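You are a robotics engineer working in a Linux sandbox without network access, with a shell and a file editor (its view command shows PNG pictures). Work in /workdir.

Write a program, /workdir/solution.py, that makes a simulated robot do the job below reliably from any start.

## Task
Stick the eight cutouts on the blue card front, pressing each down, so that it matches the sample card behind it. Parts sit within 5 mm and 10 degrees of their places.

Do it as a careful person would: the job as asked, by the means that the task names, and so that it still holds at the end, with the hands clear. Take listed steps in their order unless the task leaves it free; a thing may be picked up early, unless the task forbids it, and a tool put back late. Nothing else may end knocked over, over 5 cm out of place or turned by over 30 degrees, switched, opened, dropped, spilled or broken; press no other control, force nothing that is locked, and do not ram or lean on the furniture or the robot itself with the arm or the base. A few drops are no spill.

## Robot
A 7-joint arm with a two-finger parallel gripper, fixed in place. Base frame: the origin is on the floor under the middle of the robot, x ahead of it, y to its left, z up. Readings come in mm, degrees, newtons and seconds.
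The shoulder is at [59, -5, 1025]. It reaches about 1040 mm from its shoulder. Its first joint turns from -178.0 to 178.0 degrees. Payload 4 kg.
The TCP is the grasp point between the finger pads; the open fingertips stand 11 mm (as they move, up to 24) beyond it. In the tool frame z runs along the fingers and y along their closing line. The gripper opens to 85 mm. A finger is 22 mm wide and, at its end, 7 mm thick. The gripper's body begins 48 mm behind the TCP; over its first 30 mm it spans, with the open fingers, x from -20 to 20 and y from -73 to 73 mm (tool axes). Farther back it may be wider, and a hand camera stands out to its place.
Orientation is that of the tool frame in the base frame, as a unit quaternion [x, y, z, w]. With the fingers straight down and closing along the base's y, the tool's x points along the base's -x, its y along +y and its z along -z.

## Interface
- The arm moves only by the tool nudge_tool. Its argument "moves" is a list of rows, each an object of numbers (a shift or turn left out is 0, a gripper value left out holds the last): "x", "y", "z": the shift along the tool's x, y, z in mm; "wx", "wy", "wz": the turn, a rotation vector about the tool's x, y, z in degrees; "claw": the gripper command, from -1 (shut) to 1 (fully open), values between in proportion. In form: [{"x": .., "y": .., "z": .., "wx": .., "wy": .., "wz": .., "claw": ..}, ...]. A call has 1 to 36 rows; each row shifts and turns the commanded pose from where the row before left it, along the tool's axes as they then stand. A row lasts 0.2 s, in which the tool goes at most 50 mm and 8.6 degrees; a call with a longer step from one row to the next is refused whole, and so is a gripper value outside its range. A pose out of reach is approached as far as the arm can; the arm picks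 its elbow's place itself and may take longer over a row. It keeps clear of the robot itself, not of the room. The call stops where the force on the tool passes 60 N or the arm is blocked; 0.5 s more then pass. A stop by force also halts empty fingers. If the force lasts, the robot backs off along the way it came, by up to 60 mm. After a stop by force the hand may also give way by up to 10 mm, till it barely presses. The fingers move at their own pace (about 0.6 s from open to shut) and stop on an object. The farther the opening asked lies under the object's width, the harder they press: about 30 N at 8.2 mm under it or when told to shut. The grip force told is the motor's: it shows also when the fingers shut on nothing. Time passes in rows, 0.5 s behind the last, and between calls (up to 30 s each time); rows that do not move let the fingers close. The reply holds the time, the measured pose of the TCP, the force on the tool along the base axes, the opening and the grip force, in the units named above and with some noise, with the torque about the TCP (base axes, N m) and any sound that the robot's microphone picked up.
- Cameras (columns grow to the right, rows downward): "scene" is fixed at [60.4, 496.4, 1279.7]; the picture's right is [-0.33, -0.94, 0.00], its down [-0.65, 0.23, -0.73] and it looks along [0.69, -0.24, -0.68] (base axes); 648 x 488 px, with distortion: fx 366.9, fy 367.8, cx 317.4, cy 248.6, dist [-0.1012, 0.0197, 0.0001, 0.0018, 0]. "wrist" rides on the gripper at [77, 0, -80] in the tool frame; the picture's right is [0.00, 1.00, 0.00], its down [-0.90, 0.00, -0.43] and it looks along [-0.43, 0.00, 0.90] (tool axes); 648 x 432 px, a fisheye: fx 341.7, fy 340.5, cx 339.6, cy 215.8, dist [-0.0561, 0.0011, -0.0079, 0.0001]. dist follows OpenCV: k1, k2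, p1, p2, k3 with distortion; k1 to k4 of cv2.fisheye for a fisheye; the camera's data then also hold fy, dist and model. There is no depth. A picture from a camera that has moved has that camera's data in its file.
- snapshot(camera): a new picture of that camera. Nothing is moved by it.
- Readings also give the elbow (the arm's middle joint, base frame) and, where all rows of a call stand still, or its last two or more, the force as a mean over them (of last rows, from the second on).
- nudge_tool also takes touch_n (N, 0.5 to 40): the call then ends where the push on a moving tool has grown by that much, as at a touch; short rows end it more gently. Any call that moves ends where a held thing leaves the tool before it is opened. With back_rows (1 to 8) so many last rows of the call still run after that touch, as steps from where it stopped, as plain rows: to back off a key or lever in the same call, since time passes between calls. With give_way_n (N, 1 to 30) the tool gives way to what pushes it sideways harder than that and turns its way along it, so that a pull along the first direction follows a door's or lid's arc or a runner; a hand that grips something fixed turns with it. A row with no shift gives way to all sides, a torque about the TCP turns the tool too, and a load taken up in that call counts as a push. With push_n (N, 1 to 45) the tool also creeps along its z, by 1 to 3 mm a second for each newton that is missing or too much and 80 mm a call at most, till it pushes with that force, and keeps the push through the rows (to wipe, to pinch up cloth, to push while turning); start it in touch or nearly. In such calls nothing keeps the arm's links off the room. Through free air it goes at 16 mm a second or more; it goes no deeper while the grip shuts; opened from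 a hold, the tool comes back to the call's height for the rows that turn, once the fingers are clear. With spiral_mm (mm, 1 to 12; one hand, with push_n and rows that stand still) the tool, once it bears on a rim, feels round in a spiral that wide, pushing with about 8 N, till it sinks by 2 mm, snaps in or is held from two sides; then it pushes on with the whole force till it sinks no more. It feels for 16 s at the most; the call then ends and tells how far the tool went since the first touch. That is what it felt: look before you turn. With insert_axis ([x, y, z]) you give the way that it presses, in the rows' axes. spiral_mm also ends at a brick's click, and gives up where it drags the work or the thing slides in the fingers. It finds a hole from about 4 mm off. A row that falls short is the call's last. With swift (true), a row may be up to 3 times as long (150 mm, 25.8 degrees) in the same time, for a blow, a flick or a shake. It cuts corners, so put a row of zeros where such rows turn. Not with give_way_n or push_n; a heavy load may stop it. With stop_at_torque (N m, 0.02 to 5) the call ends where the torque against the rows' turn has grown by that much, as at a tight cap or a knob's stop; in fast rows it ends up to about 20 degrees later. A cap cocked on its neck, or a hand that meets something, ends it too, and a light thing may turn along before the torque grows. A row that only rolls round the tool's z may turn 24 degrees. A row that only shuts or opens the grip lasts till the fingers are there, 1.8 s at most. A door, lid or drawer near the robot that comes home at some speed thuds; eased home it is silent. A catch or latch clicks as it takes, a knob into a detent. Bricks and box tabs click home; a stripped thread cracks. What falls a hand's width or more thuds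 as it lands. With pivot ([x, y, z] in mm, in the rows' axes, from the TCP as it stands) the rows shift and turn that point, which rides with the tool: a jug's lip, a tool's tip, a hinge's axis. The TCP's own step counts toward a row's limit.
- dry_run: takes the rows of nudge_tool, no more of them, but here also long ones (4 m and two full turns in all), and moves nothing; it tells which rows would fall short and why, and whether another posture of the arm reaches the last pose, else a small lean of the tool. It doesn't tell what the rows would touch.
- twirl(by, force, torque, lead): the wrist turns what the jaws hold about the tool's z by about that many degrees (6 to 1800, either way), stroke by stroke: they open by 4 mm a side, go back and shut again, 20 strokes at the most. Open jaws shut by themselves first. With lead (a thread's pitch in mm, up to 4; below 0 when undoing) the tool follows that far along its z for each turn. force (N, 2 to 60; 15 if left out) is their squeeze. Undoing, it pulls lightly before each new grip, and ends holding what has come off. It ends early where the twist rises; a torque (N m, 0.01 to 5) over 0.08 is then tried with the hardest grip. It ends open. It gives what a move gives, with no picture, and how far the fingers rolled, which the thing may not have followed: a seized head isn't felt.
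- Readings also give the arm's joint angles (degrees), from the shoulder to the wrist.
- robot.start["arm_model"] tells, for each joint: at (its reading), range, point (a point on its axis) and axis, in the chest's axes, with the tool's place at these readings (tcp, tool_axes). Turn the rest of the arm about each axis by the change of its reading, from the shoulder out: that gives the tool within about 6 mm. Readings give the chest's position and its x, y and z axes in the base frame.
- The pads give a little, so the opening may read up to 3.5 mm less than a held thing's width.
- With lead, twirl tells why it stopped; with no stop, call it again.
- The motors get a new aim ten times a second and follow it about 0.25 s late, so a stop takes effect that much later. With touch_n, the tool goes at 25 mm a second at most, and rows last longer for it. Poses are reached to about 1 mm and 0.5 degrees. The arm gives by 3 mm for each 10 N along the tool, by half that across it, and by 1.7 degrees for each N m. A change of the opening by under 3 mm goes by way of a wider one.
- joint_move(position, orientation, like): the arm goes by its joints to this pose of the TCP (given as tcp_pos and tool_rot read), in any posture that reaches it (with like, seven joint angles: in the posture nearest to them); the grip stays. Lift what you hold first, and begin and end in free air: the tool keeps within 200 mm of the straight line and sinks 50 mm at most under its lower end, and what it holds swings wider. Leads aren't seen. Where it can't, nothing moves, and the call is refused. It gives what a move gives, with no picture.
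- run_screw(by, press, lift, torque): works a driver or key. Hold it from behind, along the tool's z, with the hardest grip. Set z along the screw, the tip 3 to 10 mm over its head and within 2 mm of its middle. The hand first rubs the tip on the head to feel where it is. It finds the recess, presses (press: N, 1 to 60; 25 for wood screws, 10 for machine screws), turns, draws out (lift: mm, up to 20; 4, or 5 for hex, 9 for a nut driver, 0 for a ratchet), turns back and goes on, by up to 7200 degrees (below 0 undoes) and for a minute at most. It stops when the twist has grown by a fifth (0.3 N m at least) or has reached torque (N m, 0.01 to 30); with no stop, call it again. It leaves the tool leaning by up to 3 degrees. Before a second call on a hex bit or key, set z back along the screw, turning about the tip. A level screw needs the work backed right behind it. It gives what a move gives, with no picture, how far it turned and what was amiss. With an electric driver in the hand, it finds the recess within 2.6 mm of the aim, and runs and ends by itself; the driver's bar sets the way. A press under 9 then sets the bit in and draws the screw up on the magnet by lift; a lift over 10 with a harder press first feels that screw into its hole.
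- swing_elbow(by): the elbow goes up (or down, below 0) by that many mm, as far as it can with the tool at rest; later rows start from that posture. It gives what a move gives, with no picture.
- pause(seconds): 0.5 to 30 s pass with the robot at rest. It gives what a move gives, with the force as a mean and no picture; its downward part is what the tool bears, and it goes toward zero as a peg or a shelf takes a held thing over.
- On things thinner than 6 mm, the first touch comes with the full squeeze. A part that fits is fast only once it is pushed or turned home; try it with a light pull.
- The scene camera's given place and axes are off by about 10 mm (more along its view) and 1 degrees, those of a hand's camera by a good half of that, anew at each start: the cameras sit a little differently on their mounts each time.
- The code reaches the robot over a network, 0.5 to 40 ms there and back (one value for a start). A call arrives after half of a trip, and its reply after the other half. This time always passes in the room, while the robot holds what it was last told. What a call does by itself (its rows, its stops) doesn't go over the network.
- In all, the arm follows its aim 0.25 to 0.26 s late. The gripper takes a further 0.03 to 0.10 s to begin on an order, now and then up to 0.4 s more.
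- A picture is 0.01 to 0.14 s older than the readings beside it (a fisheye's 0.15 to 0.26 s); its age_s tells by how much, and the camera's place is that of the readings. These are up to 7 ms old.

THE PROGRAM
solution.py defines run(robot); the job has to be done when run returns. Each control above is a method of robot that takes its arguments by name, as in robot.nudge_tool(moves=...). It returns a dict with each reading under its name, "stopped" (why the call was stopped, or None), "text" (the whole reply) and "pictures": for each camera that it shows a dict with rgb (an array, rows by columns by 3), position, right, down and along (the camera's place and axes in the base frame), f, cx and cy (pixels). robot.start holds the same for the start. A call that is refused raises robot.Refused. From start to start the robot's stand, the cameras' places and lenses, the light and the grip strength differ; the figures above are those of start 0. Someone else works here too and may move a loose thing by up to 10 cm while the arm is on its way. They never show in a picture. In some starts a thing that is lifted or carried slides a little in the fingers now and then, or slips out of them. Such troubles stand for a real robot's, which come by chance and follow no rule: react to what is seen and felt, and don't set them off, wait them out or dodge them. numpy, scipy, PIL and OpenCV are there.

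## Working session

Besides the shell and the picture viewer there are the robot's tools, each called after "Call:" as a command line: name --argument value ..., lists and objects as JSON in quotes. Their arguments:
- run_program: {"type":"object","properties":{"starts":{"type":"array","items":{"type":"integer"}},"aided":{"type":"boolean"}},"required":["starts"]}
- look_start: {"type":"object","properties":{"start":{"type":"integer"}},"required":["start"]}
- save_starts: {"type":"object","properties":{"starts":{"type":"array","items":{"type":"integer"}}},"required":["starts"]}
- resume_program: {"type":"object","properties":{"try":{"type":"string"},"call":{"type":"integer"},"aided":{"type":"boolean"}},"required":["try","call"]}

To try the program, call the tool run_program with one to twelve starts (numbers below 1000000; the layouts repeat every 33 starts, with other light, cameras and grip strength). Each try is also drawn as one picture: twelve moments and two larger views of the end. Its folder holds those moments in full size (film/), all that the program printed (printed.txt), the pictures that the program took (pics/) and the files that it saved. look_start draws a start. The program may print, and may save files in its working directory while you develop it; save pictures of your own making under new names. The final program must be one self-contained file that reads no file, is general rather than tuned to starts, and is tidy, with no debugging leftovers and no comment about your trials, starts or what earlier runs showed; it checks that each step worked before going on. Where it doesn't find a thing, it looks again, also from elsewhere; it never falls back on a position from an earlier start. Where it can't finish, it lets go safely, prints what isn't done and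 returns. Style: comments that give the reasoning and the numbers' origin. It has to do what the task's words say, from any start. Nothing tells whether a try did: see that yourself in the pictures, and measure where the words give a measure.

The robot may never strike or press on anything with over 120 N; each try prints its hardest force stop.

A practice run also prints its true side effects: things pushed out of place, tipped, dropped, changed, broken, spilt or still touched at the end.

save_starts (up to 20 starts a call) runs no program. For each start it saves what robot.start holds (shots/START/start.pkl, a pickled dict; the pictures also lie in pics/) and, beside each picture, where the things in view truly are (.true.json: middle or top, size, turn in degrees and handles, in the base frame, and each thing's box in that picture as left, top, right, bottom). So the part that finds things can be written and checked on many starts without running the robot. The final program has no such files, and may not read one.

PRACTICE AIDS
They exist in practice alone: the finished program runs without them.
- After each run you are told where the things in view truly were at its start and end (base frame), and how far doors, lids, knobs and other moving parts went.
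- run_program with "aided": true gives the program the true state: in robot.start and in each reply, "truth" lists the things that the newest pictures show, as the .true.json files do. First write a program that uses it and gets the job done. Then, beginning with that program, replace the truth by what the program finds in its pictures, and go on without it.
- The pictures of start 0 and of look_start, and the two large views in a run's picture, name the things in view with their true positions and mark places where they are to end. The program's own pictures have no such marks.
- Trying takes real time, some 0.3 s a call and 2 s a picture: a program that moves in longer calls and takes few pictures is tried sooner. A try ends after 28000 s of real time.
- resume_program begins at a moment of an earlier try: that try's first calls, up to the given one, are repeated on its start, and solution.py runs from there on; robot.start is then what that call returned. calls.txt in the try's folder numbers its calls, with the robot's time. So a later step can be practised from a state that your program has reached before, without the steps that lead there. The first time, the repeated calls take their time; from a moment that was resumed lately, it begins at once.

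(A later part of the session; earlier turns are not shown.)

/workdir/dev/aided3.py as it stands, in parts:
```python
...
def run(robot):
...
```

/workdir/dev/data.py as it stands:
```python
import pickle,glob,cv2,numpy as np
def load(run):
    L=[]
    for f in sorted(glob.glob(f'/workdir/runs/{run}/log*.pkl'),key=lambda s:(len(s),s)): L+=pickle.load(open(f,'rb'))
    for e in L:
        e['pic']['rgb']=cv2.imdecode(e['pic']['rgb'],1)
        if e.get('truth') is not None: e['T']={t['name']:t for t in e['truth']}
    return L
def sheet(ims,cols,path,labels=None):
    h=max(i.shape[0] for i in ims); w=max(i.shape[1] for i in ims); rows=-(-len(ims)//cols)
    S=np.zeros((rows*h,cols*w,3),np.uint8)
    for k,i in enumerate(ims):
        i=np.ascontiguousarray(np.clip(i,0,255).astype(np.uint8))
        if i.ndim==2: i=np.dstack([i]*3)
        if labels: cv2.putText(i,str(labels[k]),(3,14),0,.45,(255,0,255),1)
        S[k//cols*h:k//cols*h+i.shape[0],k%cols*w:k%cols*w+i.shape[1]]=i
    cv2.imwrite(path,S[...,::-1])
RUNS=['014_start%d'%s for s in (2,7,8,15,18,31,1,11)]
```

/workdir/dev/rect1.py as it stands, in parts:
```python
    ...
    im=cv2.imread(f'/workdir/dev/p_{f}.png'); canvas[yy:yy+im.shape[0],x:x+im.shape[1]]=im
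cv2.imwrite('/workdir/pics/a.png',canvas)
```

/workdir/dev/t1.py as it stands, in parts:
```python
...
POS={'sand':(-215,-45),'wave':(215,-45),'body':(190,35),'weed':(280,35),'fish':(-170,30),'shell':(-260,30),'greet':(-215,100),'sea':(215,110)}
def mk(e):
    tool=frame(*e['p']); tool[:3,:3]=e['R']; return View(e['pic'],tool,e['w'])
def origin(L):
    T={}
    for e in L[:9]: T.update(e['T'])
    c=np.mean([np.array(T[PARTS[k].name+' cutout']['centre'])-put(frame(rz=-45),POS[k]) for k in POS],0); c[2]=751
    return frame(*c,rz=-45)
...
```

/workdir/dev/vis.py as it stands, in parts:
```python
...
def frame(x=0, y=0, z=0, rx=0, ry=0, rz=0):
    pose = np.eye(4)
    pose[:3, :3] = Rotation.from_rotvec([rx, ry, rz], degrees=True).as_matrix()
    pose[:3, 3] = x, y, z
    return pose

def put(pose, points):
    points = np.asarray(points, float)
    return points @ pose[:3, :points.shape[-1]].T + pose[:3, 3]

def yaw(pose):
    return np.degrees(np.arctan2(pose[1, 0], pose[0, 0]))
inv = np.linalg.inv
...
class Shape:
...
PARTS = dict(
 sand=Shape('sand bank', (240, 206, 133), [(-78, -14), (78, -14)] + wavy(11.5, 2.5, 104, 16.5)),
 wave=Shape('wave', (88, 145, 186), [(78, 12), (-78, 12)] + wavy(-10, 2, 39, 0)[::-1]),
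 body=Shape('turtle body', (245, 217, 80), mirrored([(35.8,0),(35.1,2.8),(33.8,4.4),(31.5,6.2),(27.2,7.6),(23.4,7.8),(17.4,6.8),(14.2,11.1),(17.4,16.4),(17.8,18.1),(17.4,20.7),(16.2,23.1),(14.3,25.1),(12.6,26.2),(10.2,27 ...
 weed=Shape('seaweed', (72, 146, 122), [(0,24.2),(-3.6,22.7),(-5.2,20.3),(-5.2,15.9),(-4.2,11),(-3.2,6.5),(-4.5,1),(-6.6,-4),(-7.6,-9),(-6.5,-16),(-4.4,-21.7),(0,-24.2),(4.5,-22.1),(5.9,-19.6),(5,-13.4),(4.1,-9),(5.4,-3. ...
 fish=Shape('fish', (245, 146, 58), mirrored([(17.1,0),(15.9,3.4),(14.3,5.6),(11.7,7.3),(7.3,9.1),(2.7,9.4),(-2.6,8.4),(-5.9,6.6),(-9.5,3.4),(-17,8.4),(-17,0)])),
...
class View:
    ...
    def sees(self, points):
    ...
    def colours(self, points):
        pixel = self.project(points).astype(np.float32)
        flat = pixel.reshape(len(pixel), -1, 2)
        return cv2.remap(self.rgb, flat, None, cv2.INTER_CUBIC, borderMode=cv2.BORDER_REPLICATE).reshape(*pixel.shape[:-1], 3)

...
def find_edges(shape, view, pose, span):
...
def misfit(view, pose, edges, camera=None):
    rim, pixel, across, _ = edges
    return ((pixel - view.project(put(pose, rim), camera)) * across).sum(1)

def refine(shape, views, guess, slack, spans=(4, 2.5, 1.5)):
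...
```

```bash
cd /workdir; cat > dev/t2.py <<'E'
from t1 import *
import vis
M=pickle.load(open('/workdir/dev/mounts.pkl','rb'))
def mv(r,e):
    v=mk(e); v.pose=v.tool@M[r]; return v
def tp(t): return frame(*(np.array(t['centre'])+[0,0,3]),rz=t['yaw'])
def diff(a,b):
    d=inv(a)@b; return np.r_[d[:3,3],yaw(d),np.degrees(np.arccos(min(1,d[2,2])))]
DATA={r:load(r) for r in RUNS}
if __name__=='__main__':
 for dark in (0.1,.25,.5):
  vis.DARK=dark; print('DARK',dark)
  rng=np.random.default_rng(0)
  for k,s in PARTS.items():
    A=[];B=[];H=[]
    for r in RUNS:
        L=DATA[r]; C=origin(L); n=s.name+' cutout'; g=lambda tag:[e for e in L if e['tag']==n+' '+tag][0]
        true=C@frame(*POS[k],11); vs=[mv(r,g('hover')),mv(r,g('low'))]
        p,q,b=refine(s,vs,true@frame(*rng.uniform(-1.5,1.5,3),rz=rng.uniform(-1,1)*100/s.radius),[5,5,5,2,2,10]); A.append(np.r_[diff(true,p),q,b])
        e=[e for e in L if e['tag']==n+' released'][-1]; true=tp(e['T'][n])
        p,q,b=refine(s,[mv(r,e)],true@frame(*rng.uniform(-1.5,1.5,2),rz=rng.uniform(-1,1)*100/s.radius),[5,5,.01,.01,.01,10]); B.append(np.r_[diff(true,p),q,b])
        e=[e for e in L if e['tag']==n+' over'][-1]; true=tp(e['T'][n])
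        p,q,b=refine(s,[mv(r,e)],true@frame(*rng.uniform(-1.5,1.5,2),rz=rng.uniform(-1,1)*100/s.radius),[5,5,.3,1,1,10]); H.append(np.r_[diff(true,p),q,b])
    for t,X in (('post',A),('rel',B),('hand',H)):
        X=np.array(X); print(k.ljust(6),t.ljust(5),'mean',X.mean(0),'sd',X.std(0)[:4],'max',abs(X).max(0)[:4],'qmin %.2f'%X[:,5].min())
E
cd dev; time python t2.py
```

```text
DARK 0.1
sand   post  mean [0.05 0.11 0.52 0.09 0.3  0.98 0.01] sd [0.26 0.15 0.41 0.04] max [0.55 0.38 1.11 0.14] qmin 0.96
sand   rel   mean [ 0.05 -0.05  0.    0.05  0.    1.    0.02] sd [0.34 0.47 0.   0.29] max [0.53 0.78 0.   0.49] qmin 1.00
sand   hand  mean [ 0.06 -0.15 -0.01  0.11  0.22  0.93  0.  ] sd [0.37 0.41 0.03 0.38] max [0.58 0.69 0.05 0.62] qmin 0.89
wave   post  mean [0.2  0.34 0.65 0.1  0.53 0.95 0.01] sd [0.24 0.23 0.37 0.12] max [0.63 0.78 1.22 0.33] qmin 0.69
wave   rel   mean [0.05 0.17 0.   0.08 0.   1.   0.01] sd [0.3  0.34 0.   0.34] max [0.57 0.65 0.   0.49] qmin 0.99
wave   hand  mean [0.16 0.31 0.08 0.02 0.28 0.98 0.01] sd [0.28 0.31 0.05 0.29] max [0.62 0.94 0.15 0.57] qmin 0.95
body   post  mean [-0.08 -0.23 -1.01  0.13  0.89  0.69  0.01] sd [0.23 0.37 0.88 0.65] max [0.4  0.79 2.77 1.34] qmin 0.62
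body   rel   mean [0.34 0.48 0.   0.31 0.   0.88 0.02] sd [0.25 0.34 0.   0.18] max [0.87 0.87 0.   0.56] qmin 0.85
body   hand  mean [ 0.3   0.33  0.04 -0.33  0.88  0.89  0.01] sd [0.35 0.55 0.04 0.71] max [0.71 1.36 0.13 1.39] qmin 0.79
weed   post  mean [-0.04  0.94  2.72 -0.22  0.41  0.79  0.03] sd [0.14 0.46 0.79 0.15] max [0.22 1.55 4.16 0.49] qmin 0.76
weed   rel   mean [-0.38  0.11  0.   -0.24  0.    0.73  0.02] sd [0.38 0.52 0.   0.2 ] max [1.03 0.91 0.   0.73] qmin 0.61
weed   hand  mean [-0.37  0.25  0.07 -0.45  0.43  0.81  0.02] sd [0.36 0.28 0.01 0.62] max [1.16 0.66 0.08 1.23] qmin 0.68
fish   post  mean [-0.16  0.    0.33 -0.57  0.45  0.74  0.01] sd [0.46 0.2  0.91 1.59] max [0.95 0.33 2.18 3.05] qmin 0.65
fish   rel   mean [0.32 0.28 0.   0.04 0.   0.88 0.01] sd [0.36 0.21 0.   0.37] max [0.59 0.56 0.   0.57] qmin 0.82
fish   hand  mean [ 0.33 -0.06  0.03 -0.12  0.22  0.96  0.01] sd [0.37 0.17 0.02 0.31] max [1.09 0.34 0.05 0.52] qmin 0.89
shell  post  mean [ 0.32  0.4   0.72 -0.02  0.48  0.99  0.02] sd [0.2  0.1  0.52 0.56] max [0.59 0.55 1.79 1.08] qmin 0.92
shell  rel   mean [0.26 0.16 0.   0.08 0.   0.96 0.02] sd [0.43 0.3  0.   0.59] max [0.75 0.59 0.   0.83] qmin 0.92
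shell  hand  mean [0.03 0.   0.01 0.66 0.36 0.93 0.  ] sd [0.78 0.35 0.04 3.1 ] max [1.97 0.77 0.07 5.94] qmin 0.47
greet  post  mean [0.44 0.24 0.21 0.01 0.31 1.   0.02] sd [0.28 0.15 0.4  0.07] max [0.86 0.42 0.71 0.11] qmin 0.99
greet  rel   mean [-0.02  0.1  -0.    0.13  0.    0.99  0.  ] sd [0.53 0.2  0.   0.19] max [1.14 0.42 0.   0.52] qmin 0.95
greet  hand  mean [ 0.08 -0.04  0.01 -0.2   0.18  0.97  0.  ] sd [0.47 0.22 0.02 0.23] max [0.86 0.39 0.05 0.63] qmin 0.77
sea    post  mean [ 0.22  0.05  0.79 -1.05  0.67  0.94  0.03] sd [0.09 0.24 0.43 2.23] max [0.35 0.46 1.39 5.02] qmin 0.75
sea    rel   mean [-0.08  0.1   0.    1.05  0.    0.98  0.02] sd [0.25 0.28 0.   3.02] max [0.49 0.57 0.   5.96] qmin 0.94
sea    hand  mean [ 0.14 -0.3   0.01 -0.41  0.16  0.99  0.  ] sd [0.31 0.4  0.01 2.33] max [0.62 0.94 0.03 3.87] qmin 0.94
DARK 0.25
sand   post  mean [0.19 0.13 0.02 0.07 0.22 1.   0.01] sd [0.2  0.16 0.33 0.04] max [0.68 0.39 0.48 0.15] qmin 1.00
sand   rel   mean [-0.01 -0.09  0.    0.05  0.    1.    0.01] sd [0.33 0.49 0.   0.27] max [0.56 0.84 0.   0.44] qmin 1.00
sand   hand  mean [ 0.04 -0.19 -0.05  0.1   0.25  0.96 -0.  ] sd [0.39 0.42 0.03 0.36] max [0.64 0.73 0.1  0.55] qmin 0.93
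wave   post  mean [0.18 0.29 0.4  0.09 0.38 0.96 0.01] sd [0.24 0.24 0.35 0.12] max [0.63 0.76 1.   0.33] qmin 0.71
wave   rel   mean [ 0.02  0.11 -0.    0.07  0.    1.    0.  ] sd [0.31 0.35 0.   0.33] max [0.53 0.58 0.   0.47] qmin 0.99
wave   hand  mean [0.15 0.27 0.07 0.03 0.29 0.99 0.01] sd [0.29 0.31 0.05 0.29] max [0.63 0.91 0.13 0.58] qmin 0.95
body   post  mean [-0.12  0.01 -0.43  0.15  1.15  0.75  0.03] sd [0.18 0.22 0.74 0.22] max [0.31 0.38 1.59 0.64] qmin 0.65
body   rel   mean [0.27 0.05 0.   0.16 0.   0.97 0.03] sd [0.25 0.35 0.   0.17] max [0.82 0.51 0.   0.45] qmin 0.94
body   hand  mean [ 0.28  0.26  0.07 -0.24  0.98  0.91  0.01] sd [0.33 0.56 0.05 0.63] max [0.63 1.29 0.18 1.14] qmin 0.78
weed   post  mean [-0.1   0.95  2.77 -0.21  0.39  0.8   0.04] sd [0.14 0.45 0.75 0.17] max [0.25 1.52 4.07 0.4 ] qmin 0.75
weed   rel   mean [ 0.3  -0.08  0.   -0.53  0.    0.7  -0.  ] sd [0.33 0.53 0.   1.61] max [0.78 0.86 0.   2.7 ] qmin 0.55
weed   hand  mean [-0.71  0.19  0.02 -1.07  0.28  0.66  0.  ] sd [0.89 0.32 0.02 1.8 ] max [2.11 0.71 0.06 3.05] qmin 0.48
fish   post  mean [-0.34  0.2   0.92  0.18  0.75  0.81  0.04] sd [0.36 0.22 0.58 0.87] max [0.78 0.6  2.08 1.8 ] qmin 0.72
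fish   rel   mean [ 0.2   0.34  0.   -0.04  0.    0.92  0.02] sd [0.34 0.23 0.   0.6 ] max [0.65 0.67 0.   0.98] qmin 0.84
fish   hand  mean [0.31 0.05 0.04 0.12 0.34 0.9  0.01] sd [0.36 0.22 0.01 0.4 ] max [1.06 0.39 0.06 0.64] qmin 0.84
shell  post  mean [ 0.23  0.35  0.75 -0.28  0.51  1.    0.02] sd [0.22 0.09 0.53 0.39] max [0.46 0.5  1.77 0.98] qmin 0.97
shell  rel   mean [ 0.2   0.13  0.   -0.05  0.    1.    0.03] sd [0.44 0.3  0.   0.44] max [0.68 0.57 0.   0.73] qmin 0.96
shell  hand  mean [0.21 0.08 0.04 0.69 0.44 0.93 0.01] sd [0.24 0.48 0.04 3.05] max [0.66 1.03 0.1  5.83] qmin 0.42
greet  post  mean [ 0.49  0.24  0.27 -0.    0.51  0.99  0.01] sd [0.3  0.14 0.26 0.06] max [0.9  0.41 0.66 0.11] qmin 0.93
greet  rel   mean [ 0.01  0.09 -0.    0.11  0.    0.96  0.  ] sd [0.52 0.19 0.   0.16] max [1.16 0.42 0.   0.38] qmin 0.90
greet  hand  mean [ 0.08 -0.05 -0.01 -0.25  0.22  1.   -0.  ] sd [0.46 0.22 0.02 0.26] max [0.87 0.36 0.04 0.77] qmin 0.98
sea    post  mean [ 0.19  0.02  0.16 -1.46  0.65  0.83  0.02] sd [0.24 0.23 0.57 3.58] max [0.46 0.47 1.15 7.57] qmin 0.60
sea    rel   mean [-0.14  0.06  0.    1.5   0.    0.9   0.01] sd [0.25 0.3  0.   3.83] max [0.48 0.55 0.   8.18] qmin 0.74
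sea    hand  mean [-0.19  0.15 -0.01 -0.03  0.16  0.71 -0.  ] sd [0.58 0.86 0.01 6.37] max [ 1.37  1.7   0.02 11.52] qmin 0.57
DARK 0.5
sand   post  mean [ 0.19  0.13 -0.1   0.07  0.22  1.    0.01] sd [0.21 0.15 0.31 0.04] max [0.69 0.39 0.51 0.16] qmin 1.00
sand   rel   mean [-0.04 -0.11 -0.    0.06  0.    0.99  0.  ] sd [0.28 0.5  0.   0.26] max [0.59 0.86 0.   0.4 ] qmin 0.94
sand   hand  mean [ 0.03 -0.23 -0.06  0.08  0.3   0.92 -0.01] sd [0.39 0.44 0.03 0.35] max [0.66 0.78 0.11 0.52] qmin 0.88
wave   post  mean [0.13 0.22 0.11 0.06 0.29 0.96 0.01] sd [0.25 0.26 0.32 0.13] max [0.61 0.74 0.69 0.33] qmin 0.73
wave   rel   mean [-0.08  0.03 -0.    0.07  0.    0.98 -0.01] sd [0.34 0.35 0.   0.34] max [0.68 0.5  0.   0.45] qmin 0.95
wave   hand  mean [0.12 0.17 0.03 0.05 0.29 0.97 0.  ] sd [0.31 0.29 0.05 0.29] max [0.59 0.73 0.13 0.58] qmin 0.93
body   post  mean [ 0.07 -0.18 -1.47  0.48  1.69  0.68 -0.  ] sd [0.27 0.24 0.66 0.28] max [0.61 0.45 2.15 0.81] qmin 0.63
body   rel   mean [ 0.29 -0.07  0.    0.13  0.    0.95  0.04] sd [0.25 0.34 0.   0.16] max [0.83 0.67 0.   0.38] qmin 0.93
body   hand  mean [ 0.19  0.56 -0.08 -0.33  1.36  0.73 -0.01] sd [0.41 0.52 0.04 0.76] max [0.76 1.62 0.14 1.4 ] qmin 0.68
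weed   post  mean [-0.13  0.77  2.27 -0.27  0.31  0.7   0.03] sd [0.18 0.59 1.8  0.3 ] max [0.35 1.54 4.26 0.77] qmin 0.53
weed   rel   mean [ 0.69  0.16 -0.   -0.59  0.    0.71 -0.02] sd [0.62 0.44 0.   1.89] max [1.68 0.83 0.   5.13] qmin 0.50
weed   hand  mean [ 0.17 -1.06 -0.01  0.25  0.12  0.65 -0.01] sd [0.78 0.58 0.01 2.27] max [1.46 1.86 0.03 4.21] qmin 0.41
fish   post  mean [-0.56  0.26  0.16  0.67  1.24  0.75  0.02] sd [0.26 0.16 0.82 2.95] max [0.89 0.46 1.53 4.8 ] qmin 0.66
fish   rel   mean [0.19 0.3  0.   0.06 0.   0.9  0.03] sd [0.35 0.25 0.   0.86] max [0.69 0.68 0.   1.2 ] qmin 0.89
fish   hand  mean [-0.35 -0.03 -0.03 -0.15  0.56  0.67 -0.  ] sd [0.32 0.4  0.   2.84] max [0.69 0.87 0.04 3.93] qmin 0.55
shell  post  mean [ 1.72  0.49 -2.23  1.17  3.04  0.69 -0.  ] sd [0.93 0.42 1.37 5.29] max [ 2.53  0.94  4.1  10.11] qmin 0.58
shell  rel   mean [ 0.08  0.35 -0.    2.03  0.    0.75 -0.01] sd [0.81 0.31 0.   6.38] max [1.27 0.71 0.   9.63] qmin 0.67
shell  hand  mean [ 0.22 -0.33 -0.07  1.18  0.92  0.65 -0.01] sd [0.88 1.   0.04 5.09] max [ 1.35  1.76  0.13 11.9 ] qmin 0.51
greet  post  mean [ 0.5   0.24  0.25 -0.    0.49  0.99  0.01] sd [0.31 0.14 0.27 0.07] max [0.92 0.41 0.65 0.12] qmin 0.93
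greet  rel   mean [ 0.01  0.08 -0.    0.1   0.    0.92  0.  ] sd [0.54 0.19 0.   0.13] max [1.21 0.42 0.   0.25] qmin 0.87
greet  hand  mean [ 0.07 -0.06 -0.03 -0.28  0.37  0.98 -0.  ] sd [0.45 0.2  0.02 0.25] max [0.87 0.37 0.08 0.72] qmin 0.90
sea    post  mean [ 0.59  0.22 -1.68 -2.39  0.92  0.6  -0.01] sd [0.35 0.38 0.61 3.9 ] max [1.03 1.03 2.65 8.43] qmin 0.55
sea    rel   mean [ 0.07  0.49 -0.    1.39  0.    0.65 -0.  ] sd [0.28 0.42 0.   7.05] max [ 0.56  1.    0.   15.56] qmin 0.54
sea    hand  mean [-0.97 -0.12 -0.01  0.55  0.14  0.57 -0.  ] sd [0.7  1.08 0.01 5.69] max [1.85 1.98 0.02 8.78] qmin 0.40
real	0m49.703s
user	0m47.274s
sys	0m2.616s
```

```bash
cd /workdir/dev; cat > t3.py <<'E'
from t2 import *
ims=[]
for k in ('body','weed','fish','sea','shell'):
    s=PARTS[k]; S=10 if k in('body','shell') else 14 if k=='weed' else 20
    g=np.stack(np.meshgrid(np.arange(-390,391)/S,np.arange(390,-391,-1)/S),-1)
    for tag in ('hover','low'):
        acc=[]
        for r in RUNS:
            L=DATA[r]; C=origin(L); n=s.name+' cutout'; e=[e for e in L if e['tag']==n+' '+tag][0]; v=mv(r,e)
            true=C@frame(*POS[k],11); p,q,b=refine(s,[v],true,[2,2,.01,.01,.01,.01])
            print(k,tag,diff(true,p)[:2],round(q,2),v.sees(put(true,s.rim)).mean())
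            im=v.colours(put(p,g)); acc.append(im/np.median(im)*150)
        im=np.ascontiguousarray(np.clip(np.mean(acc,0),0,255).astype(np.uint8))
        for p in s.corners: cv2.circle(im,(int(390+p[0]*S),int(390-p[1]*S)),2,(255,0,255),-1)
        ims.append(im)
sheet(ims[:8],4,'/workdir/pics/a.png')
E
python t3.py | grep -E "weed|body"
```

```text
body hover [0.14 0.24] 0.79 0.925
body hover [ 0.01 -0.11] 0.81 0.825
body hover [-0.48 -0.  ] 0.9 0.84375
body hover [-0.59  0.21] 0.85 1.0
body hover [-0.34  0.06] 0.8 0.90625
body hover [-0.6   0.37] 0.88 1.0
body hover [0.08 0.32] 0.83 0.96875
body hover [-0.25 -0.05] 0.88 0.9125
body low [ 0.04 -0.15] 0.74 1.0
body low [ 0.08 -0.01] 0.81 1.0
body low [0.12 0.06] 0.84 1.0
body low [-0.08  0.41] 0.87 1.0
body low [0.09 0.19] 0.66 1.0
body low [0.09 0.36] 0.81 1.0
body low [0.15 0.36] 0.84 1.0
body low [-0.28  0.02] 0.87 1.0
weed hover [-0.26 -0.93] 0.64 0.8804347826086957
weed hover [-0.21 -1.03] 0.73 0.6630434782608695
weed hover [-0.39 -1.  ] 0.69 0.75
weed hover [-0.51 -1.17] 0.71 0.6847826086956522
weed hover [-0.35 -0.78] 0.65 0.7934782608695652
weed hover [-0.1   0.04] 0.75 1.0
weed hover [ 0.06 -1.12] 0.66 0.8369565217391305
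weed hover [-0.64 -0.91] 0.69 0.7934782608695652
weed low [-0.15 -0.14] 0.61 1.0
weed low [-0.04 -0.18] 0.72 1.0
weed low [-0.37 -0.16] 0.78 1.0
weed low [-0.11  0.05] 0.68 1.0
weed low [-0.05 -0.07] 0.78 1.0
weed low [-0.02 -0.1 ] 0.76 1.0
weed low [0.02 0.04] 0.7 1.0
weed low [-0.08 -0.52] 0.75 1.0
```

View /workdir/pics/a.png

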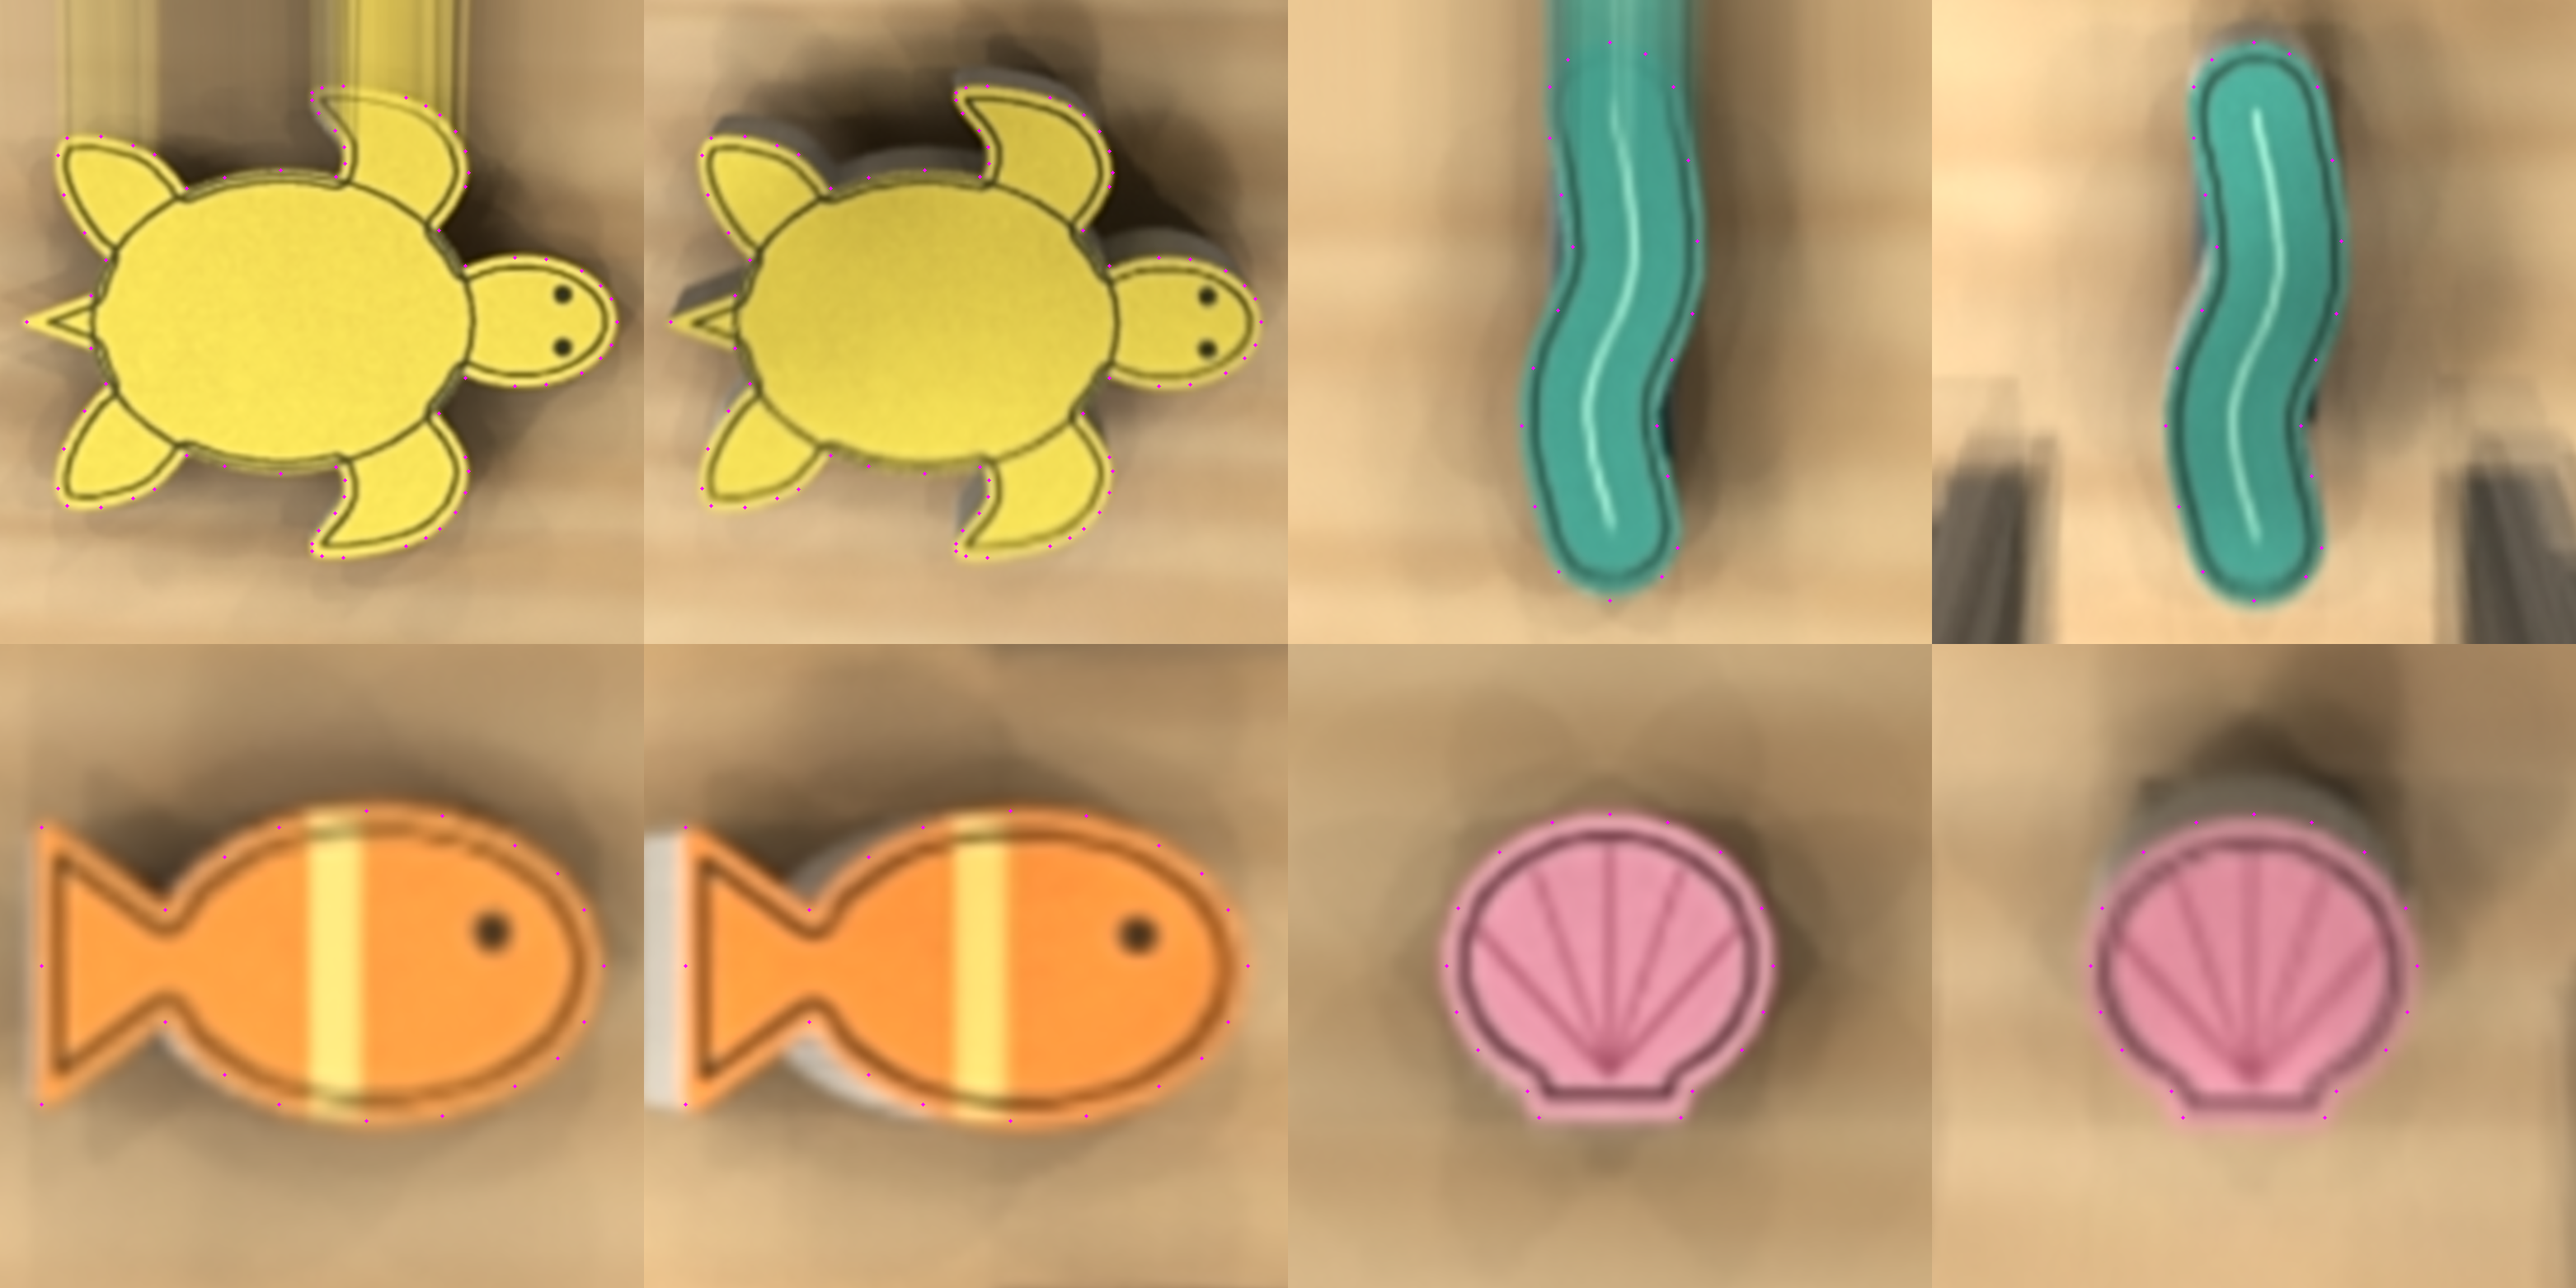

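```bash
cd /workdir/dev; cat > t4.py <<'E'
from t2 import *
import vis
vis.DARK=.1
def dense(c):
    s=Shape('x',(1,1,1),c); return s
for k in ('body','weed','fish','sea','shell','greet','sand','wave'):
    s=PARTS[k]; n=s.name+' cutout'
    loop=np.vstack([s.corners,s.corners[:1]]); run=np.r_[0,np.cumsum(np.linalg.norm(np.diff(loop,axis=0),axis=1))]
    at=np.arange(0,run[-1],.5); walk=lambda q:np.stack([np.interp(q%run[-1],run,c) for c in loop.T],-1)
    s.rim=walk(at); al=walk(at+.8)-walk(at-.8); s.normals=al[:,::-1]*[1,-1]/np.linalg.norm(al,axis=1)[:,None]
    O=[]
    for r in RUNS:
        L=DATA[r]; C=origin(L)
        for tag in ('hover','low','released','top'):
            e=[e for e in L if e['tag']==n+' '+tag][0]; v=mv(r,e)
            if n not in e['T']: continue
            true=tp(e['T'][n])
            if v.sees(put(true,s.rim)).mean()<(.97 if s.radius<60 else .6): continue
            p,q,b=refine(s,[v],true,[2,2,.01,.01,.01,1])
            ed=find_edges(s,v,p,1.5); o=np.full(len(at),np.nan)
            idx=[np.argmin(np.linalg.norm(s.rim-x[:2],axis=1)) for x in ed[0]]; o[idx]=misfit(v,p,ed); O.append(o)
    o=np.nan_to_num(np.nanmedian(O,0)); print(k,len(O),'mean',o.mean().round(2),'sd',o.std().round(2))
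    P=s.rim+gaussian_filter1d(o,1,mode='wrap')[:,None]*s.normals
    sym={'weed':[-1,-1],'sea':[-1,1]}.get(k,[1,-1])
    if k in('sand','wave'): print(P.min(0),P.max(0)); continue
    c=(P.max(0)+P.min(0))/2; print(c,np.ptp(P,axis=0))
    Q=P*sym; j=np.argmin(np.linalg.norm(P[:,None]-Q[None],axis=2),1); P=(P+Q[j])/2
    A=cv2.approxPolyDP(P.astype(np.float32),.2,True)[:,0]
    print([(round(float(x),1),round(float(y),1)) for x,y in A if (x>=-.5 if k in('weed','sea') else y>=-.5)])
E
python t4.py 2>&1 | grep -v Warn
```

```text
body 26 mean 0.12 sd 0.27
[-0.12  0.06] [71.82 57.38]
[(35.8, 0.0), (35.2, 2.5), (33.8, 4.6), (31.4, 6.4), (27.1, 7.8), (23.5, 8.1), (20.0, 7.5), (17.6, 6.8), (16.0, 7.4), (14.2, 9.8), (14.0, 11.0), (15.1, 11.6), (16.0, 12.8), (17.7, 16.5), (17.7, 19.6), (16.4, 22.8), (14.4, 25.0), (11.8, 26.7), (7.5, 27.9), (2.6, 28.7), (0.0, 28.5), (-1.1, 27.7), (-0.8, 25.8), (1.4, 23.1), (2.3, 20.9), (2.7, 19.0), (1.4, 17.8), (-2.5, 18.2), (-7.5, 18.2), (-12.0, 17.5), (-14.8, 16.5), (-16.3, 16.5), (-20.0, 20.2), (-22.8, 21.5), (-27.2, 22.6), (-29.7, 22.6), (-31.0, 22.1), (-32.1, 19.8), (-31.4, 15.4), (-29.0, 10.9), (-26.2, 7.4), (-28.0, 3.3), (-34.6, 1.0), (-36.0, 0.0)]
weed 25 mean 0.46 sd 0.16
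[0.2  0.06] [15.96 48.95]
[(0.1, 24.5), (-0.3, -24.4), (2.0, -23.9), (4.0, -22.8), (5.3, -21.1), (5.9, -19.6), (5.7, -16.1), (4.4, -9.7), (4.5, -5.9), (5.2, -3.3), (6.9, 0.9), (7.7, 4.3), (7.9, 7.3), (7.4, 13.1), (5.6, 20.5), (4.8, 21.9), (3.3, 23.4)]
fish 32 mean 0.26 sd 0.25
[-0.13  0.08] [34.02 19.61]
[(16.9, 0.0), (15.7, 3.7), (14.2, 5.6), (12.2, 7.2), (8.2, 9.2), (2.5, 9.8), (-2.4, 8.8), (-6.0, 6.8), (-8.5, 4.3), (-9.4, 3.9), (-15.6, 8.1), (-16.7, 8.5), (-17.1, 8.3)]
sea 32 mean 0.32 sd 0.08
[-0.   -0.01] [20.47 18.93]
[(3.5, 8.9), (0.0, 9.5), (4.1, -9.4), (4.5, -9.2), (5.3, -7.9), (8.3, -5.3), (9.7, -2.5), (10.2, 0.0), (9.5, 3.6), (7.1, 6.9)]
shell 32 mean 0.2 sd 0.07
[-0.02 -0.04] [46.25 36.47]
[(23.1, 0.0), (22.8, 3.1), (21.2, 7.3), (19.1, 10.2), (16.2, 12.9), (11.5, 15.8), (8.2, 17.0), (4.2, 18.0), (0.2, 18.2), (-3.8, 18.0), (-8.3, 17.1), (-11.6, 15.8), (-16.2, 12.9), (-19.5, 9.7), (-21.7, 6.3), (-22.8, 3.0), (-23.1, 0.0)]
greet 32 mean 0.04 sd 0.05
[-0.01 -0.  ] [61.63 18.17]
[(27.2, -0.2), (30.8, 8.8), (23.2, 9.1), (-30.8, 8.9), (-27.2, 0.0)]
sand 32 mean 0.08 sd 0.08
[-78.1  -14.18] [78.09 14.06]
wave 32 mean 0.07 sd 0.09
[-78.02 -12.2 ] [78.15 12.13]
```

```bash
cd /workdir/dev; cat > t5.py <<'E'
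from t2 import *
import vis
vis.DARK=.1
ims=[]
g=np.stack(np.meshgrid(np.arange(-400,401)/4,np.arange(300,-341,-1)/4),-1)
TG={'sand':(0,-44,0,0),'wave':(0,46,0,0),'body':(-3.6,2.9,12,0),'weed':(-68,.5,0,0),'fish':(59.3,4,0,0)}
for r in RUNS:
    L=DATA[r]; C=origin(L); vs=[mv(r,L[i]) for i in (5,6)]
    S=C@frame(0,157,57,rx=50)
    x=np.zeros(6)
    for span in (6,4,2,1.5):
        ed=[(v,frame(u,w,6,rz=a),find_edges(PARTS[k],v,S@frame(*x)@frame(u,w,6,rz=a),span)) for v in vs for k,(u,w,a,_) in TG.items()]
        x=least_squares(lambda x:np.concatenate([misfit(v,S@frame(*x)@t,e) for v,t,e in ed]),x,loss='soft_l1',f_scale=.3).x
    S=S@frame(*x); print(r,x,(inv(C)@S)[:3,3])
    if r in (RUNS[0],RUNS[2],RUNS[3],RUNS[7]): ims+=[v.colours(put(S,g)) for v in vs]
    v=mv(r,L[2])
    if r==RUNS[0]:
        t=np.arange(-9,3,.5)
        for p,n in (((0,63.5),(0,1)),((0,-63.5),(0,-1)),((89,0),(1,0)),((-89,0),(-1,0))):
            print(v.colours(put(C,np.array(p)+t[:,None]*n)[None])[0,:,0].astype(int))
        print(t)
sheet(ims,4,'/workdir/pics/a.png')
E
python t5.py
```

```text
014_start2 [-0.22  0.4  -1.76 16.09  5.14 -1.1 ] [ -0.22 158.61  56.18]
[151 152 152 151 152 153 152 142 135 144 152 153 159 175 190 198 201 201 188 153 119 128 137 143]
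[158 157 157 158 158 153 149 148 153 162 174 186 196 205 209 212 208 198 182 168 161 164 166 167]
[142 142 142 142 141 142 143 146 155 170 183 187 188 187 188 188 186 183 170 151 141 138 140 140]
[163 164 164 162 162 162 162 168 180 195 208 215 216 215 215 218 220 219 203 183 180 182 186 187]
[-9.  -8.5 -8.  -7.5 -7.  -6.5 -6.  -5.5 -5.  -4.5 -4.  -3.5 -3.  -2.5 -2.  -1.5 -1.  -0.5  0.   0.5  1.   1.5  2.   2.5]
014_start7 [-0.67 -0.8   2.34  0.28 -0.86 -0.53] [ -0.67 154.69  57.89]
014_start8 [-0.82  0.86 -1.93 12.77  2.57  0.04] [ -0.82 159.04  56.42]
014_start15 [-0.42  0.65 -1.88 13.17  3.09  0.05] [ -0.42 158.86  56.29]
014_start18 [-0.3  -1.04  3.26  1.14 -0.58 -0.46] [ -0.3  153.84  58.3 ]
014_start31 [-0.71 -0.13  1.01  9.27  3.57 -0.71] [ -0.71 156.14  57.55]
014_start1 [-0.42 -0.73  1.    9.56  4.01 -1.17] [ -0.42 155.76  57.09]
014_start11 [-0.42  0.77 -1.71 13.63  3.08 -0.24] [ -0.42 158.81  56.49]
```

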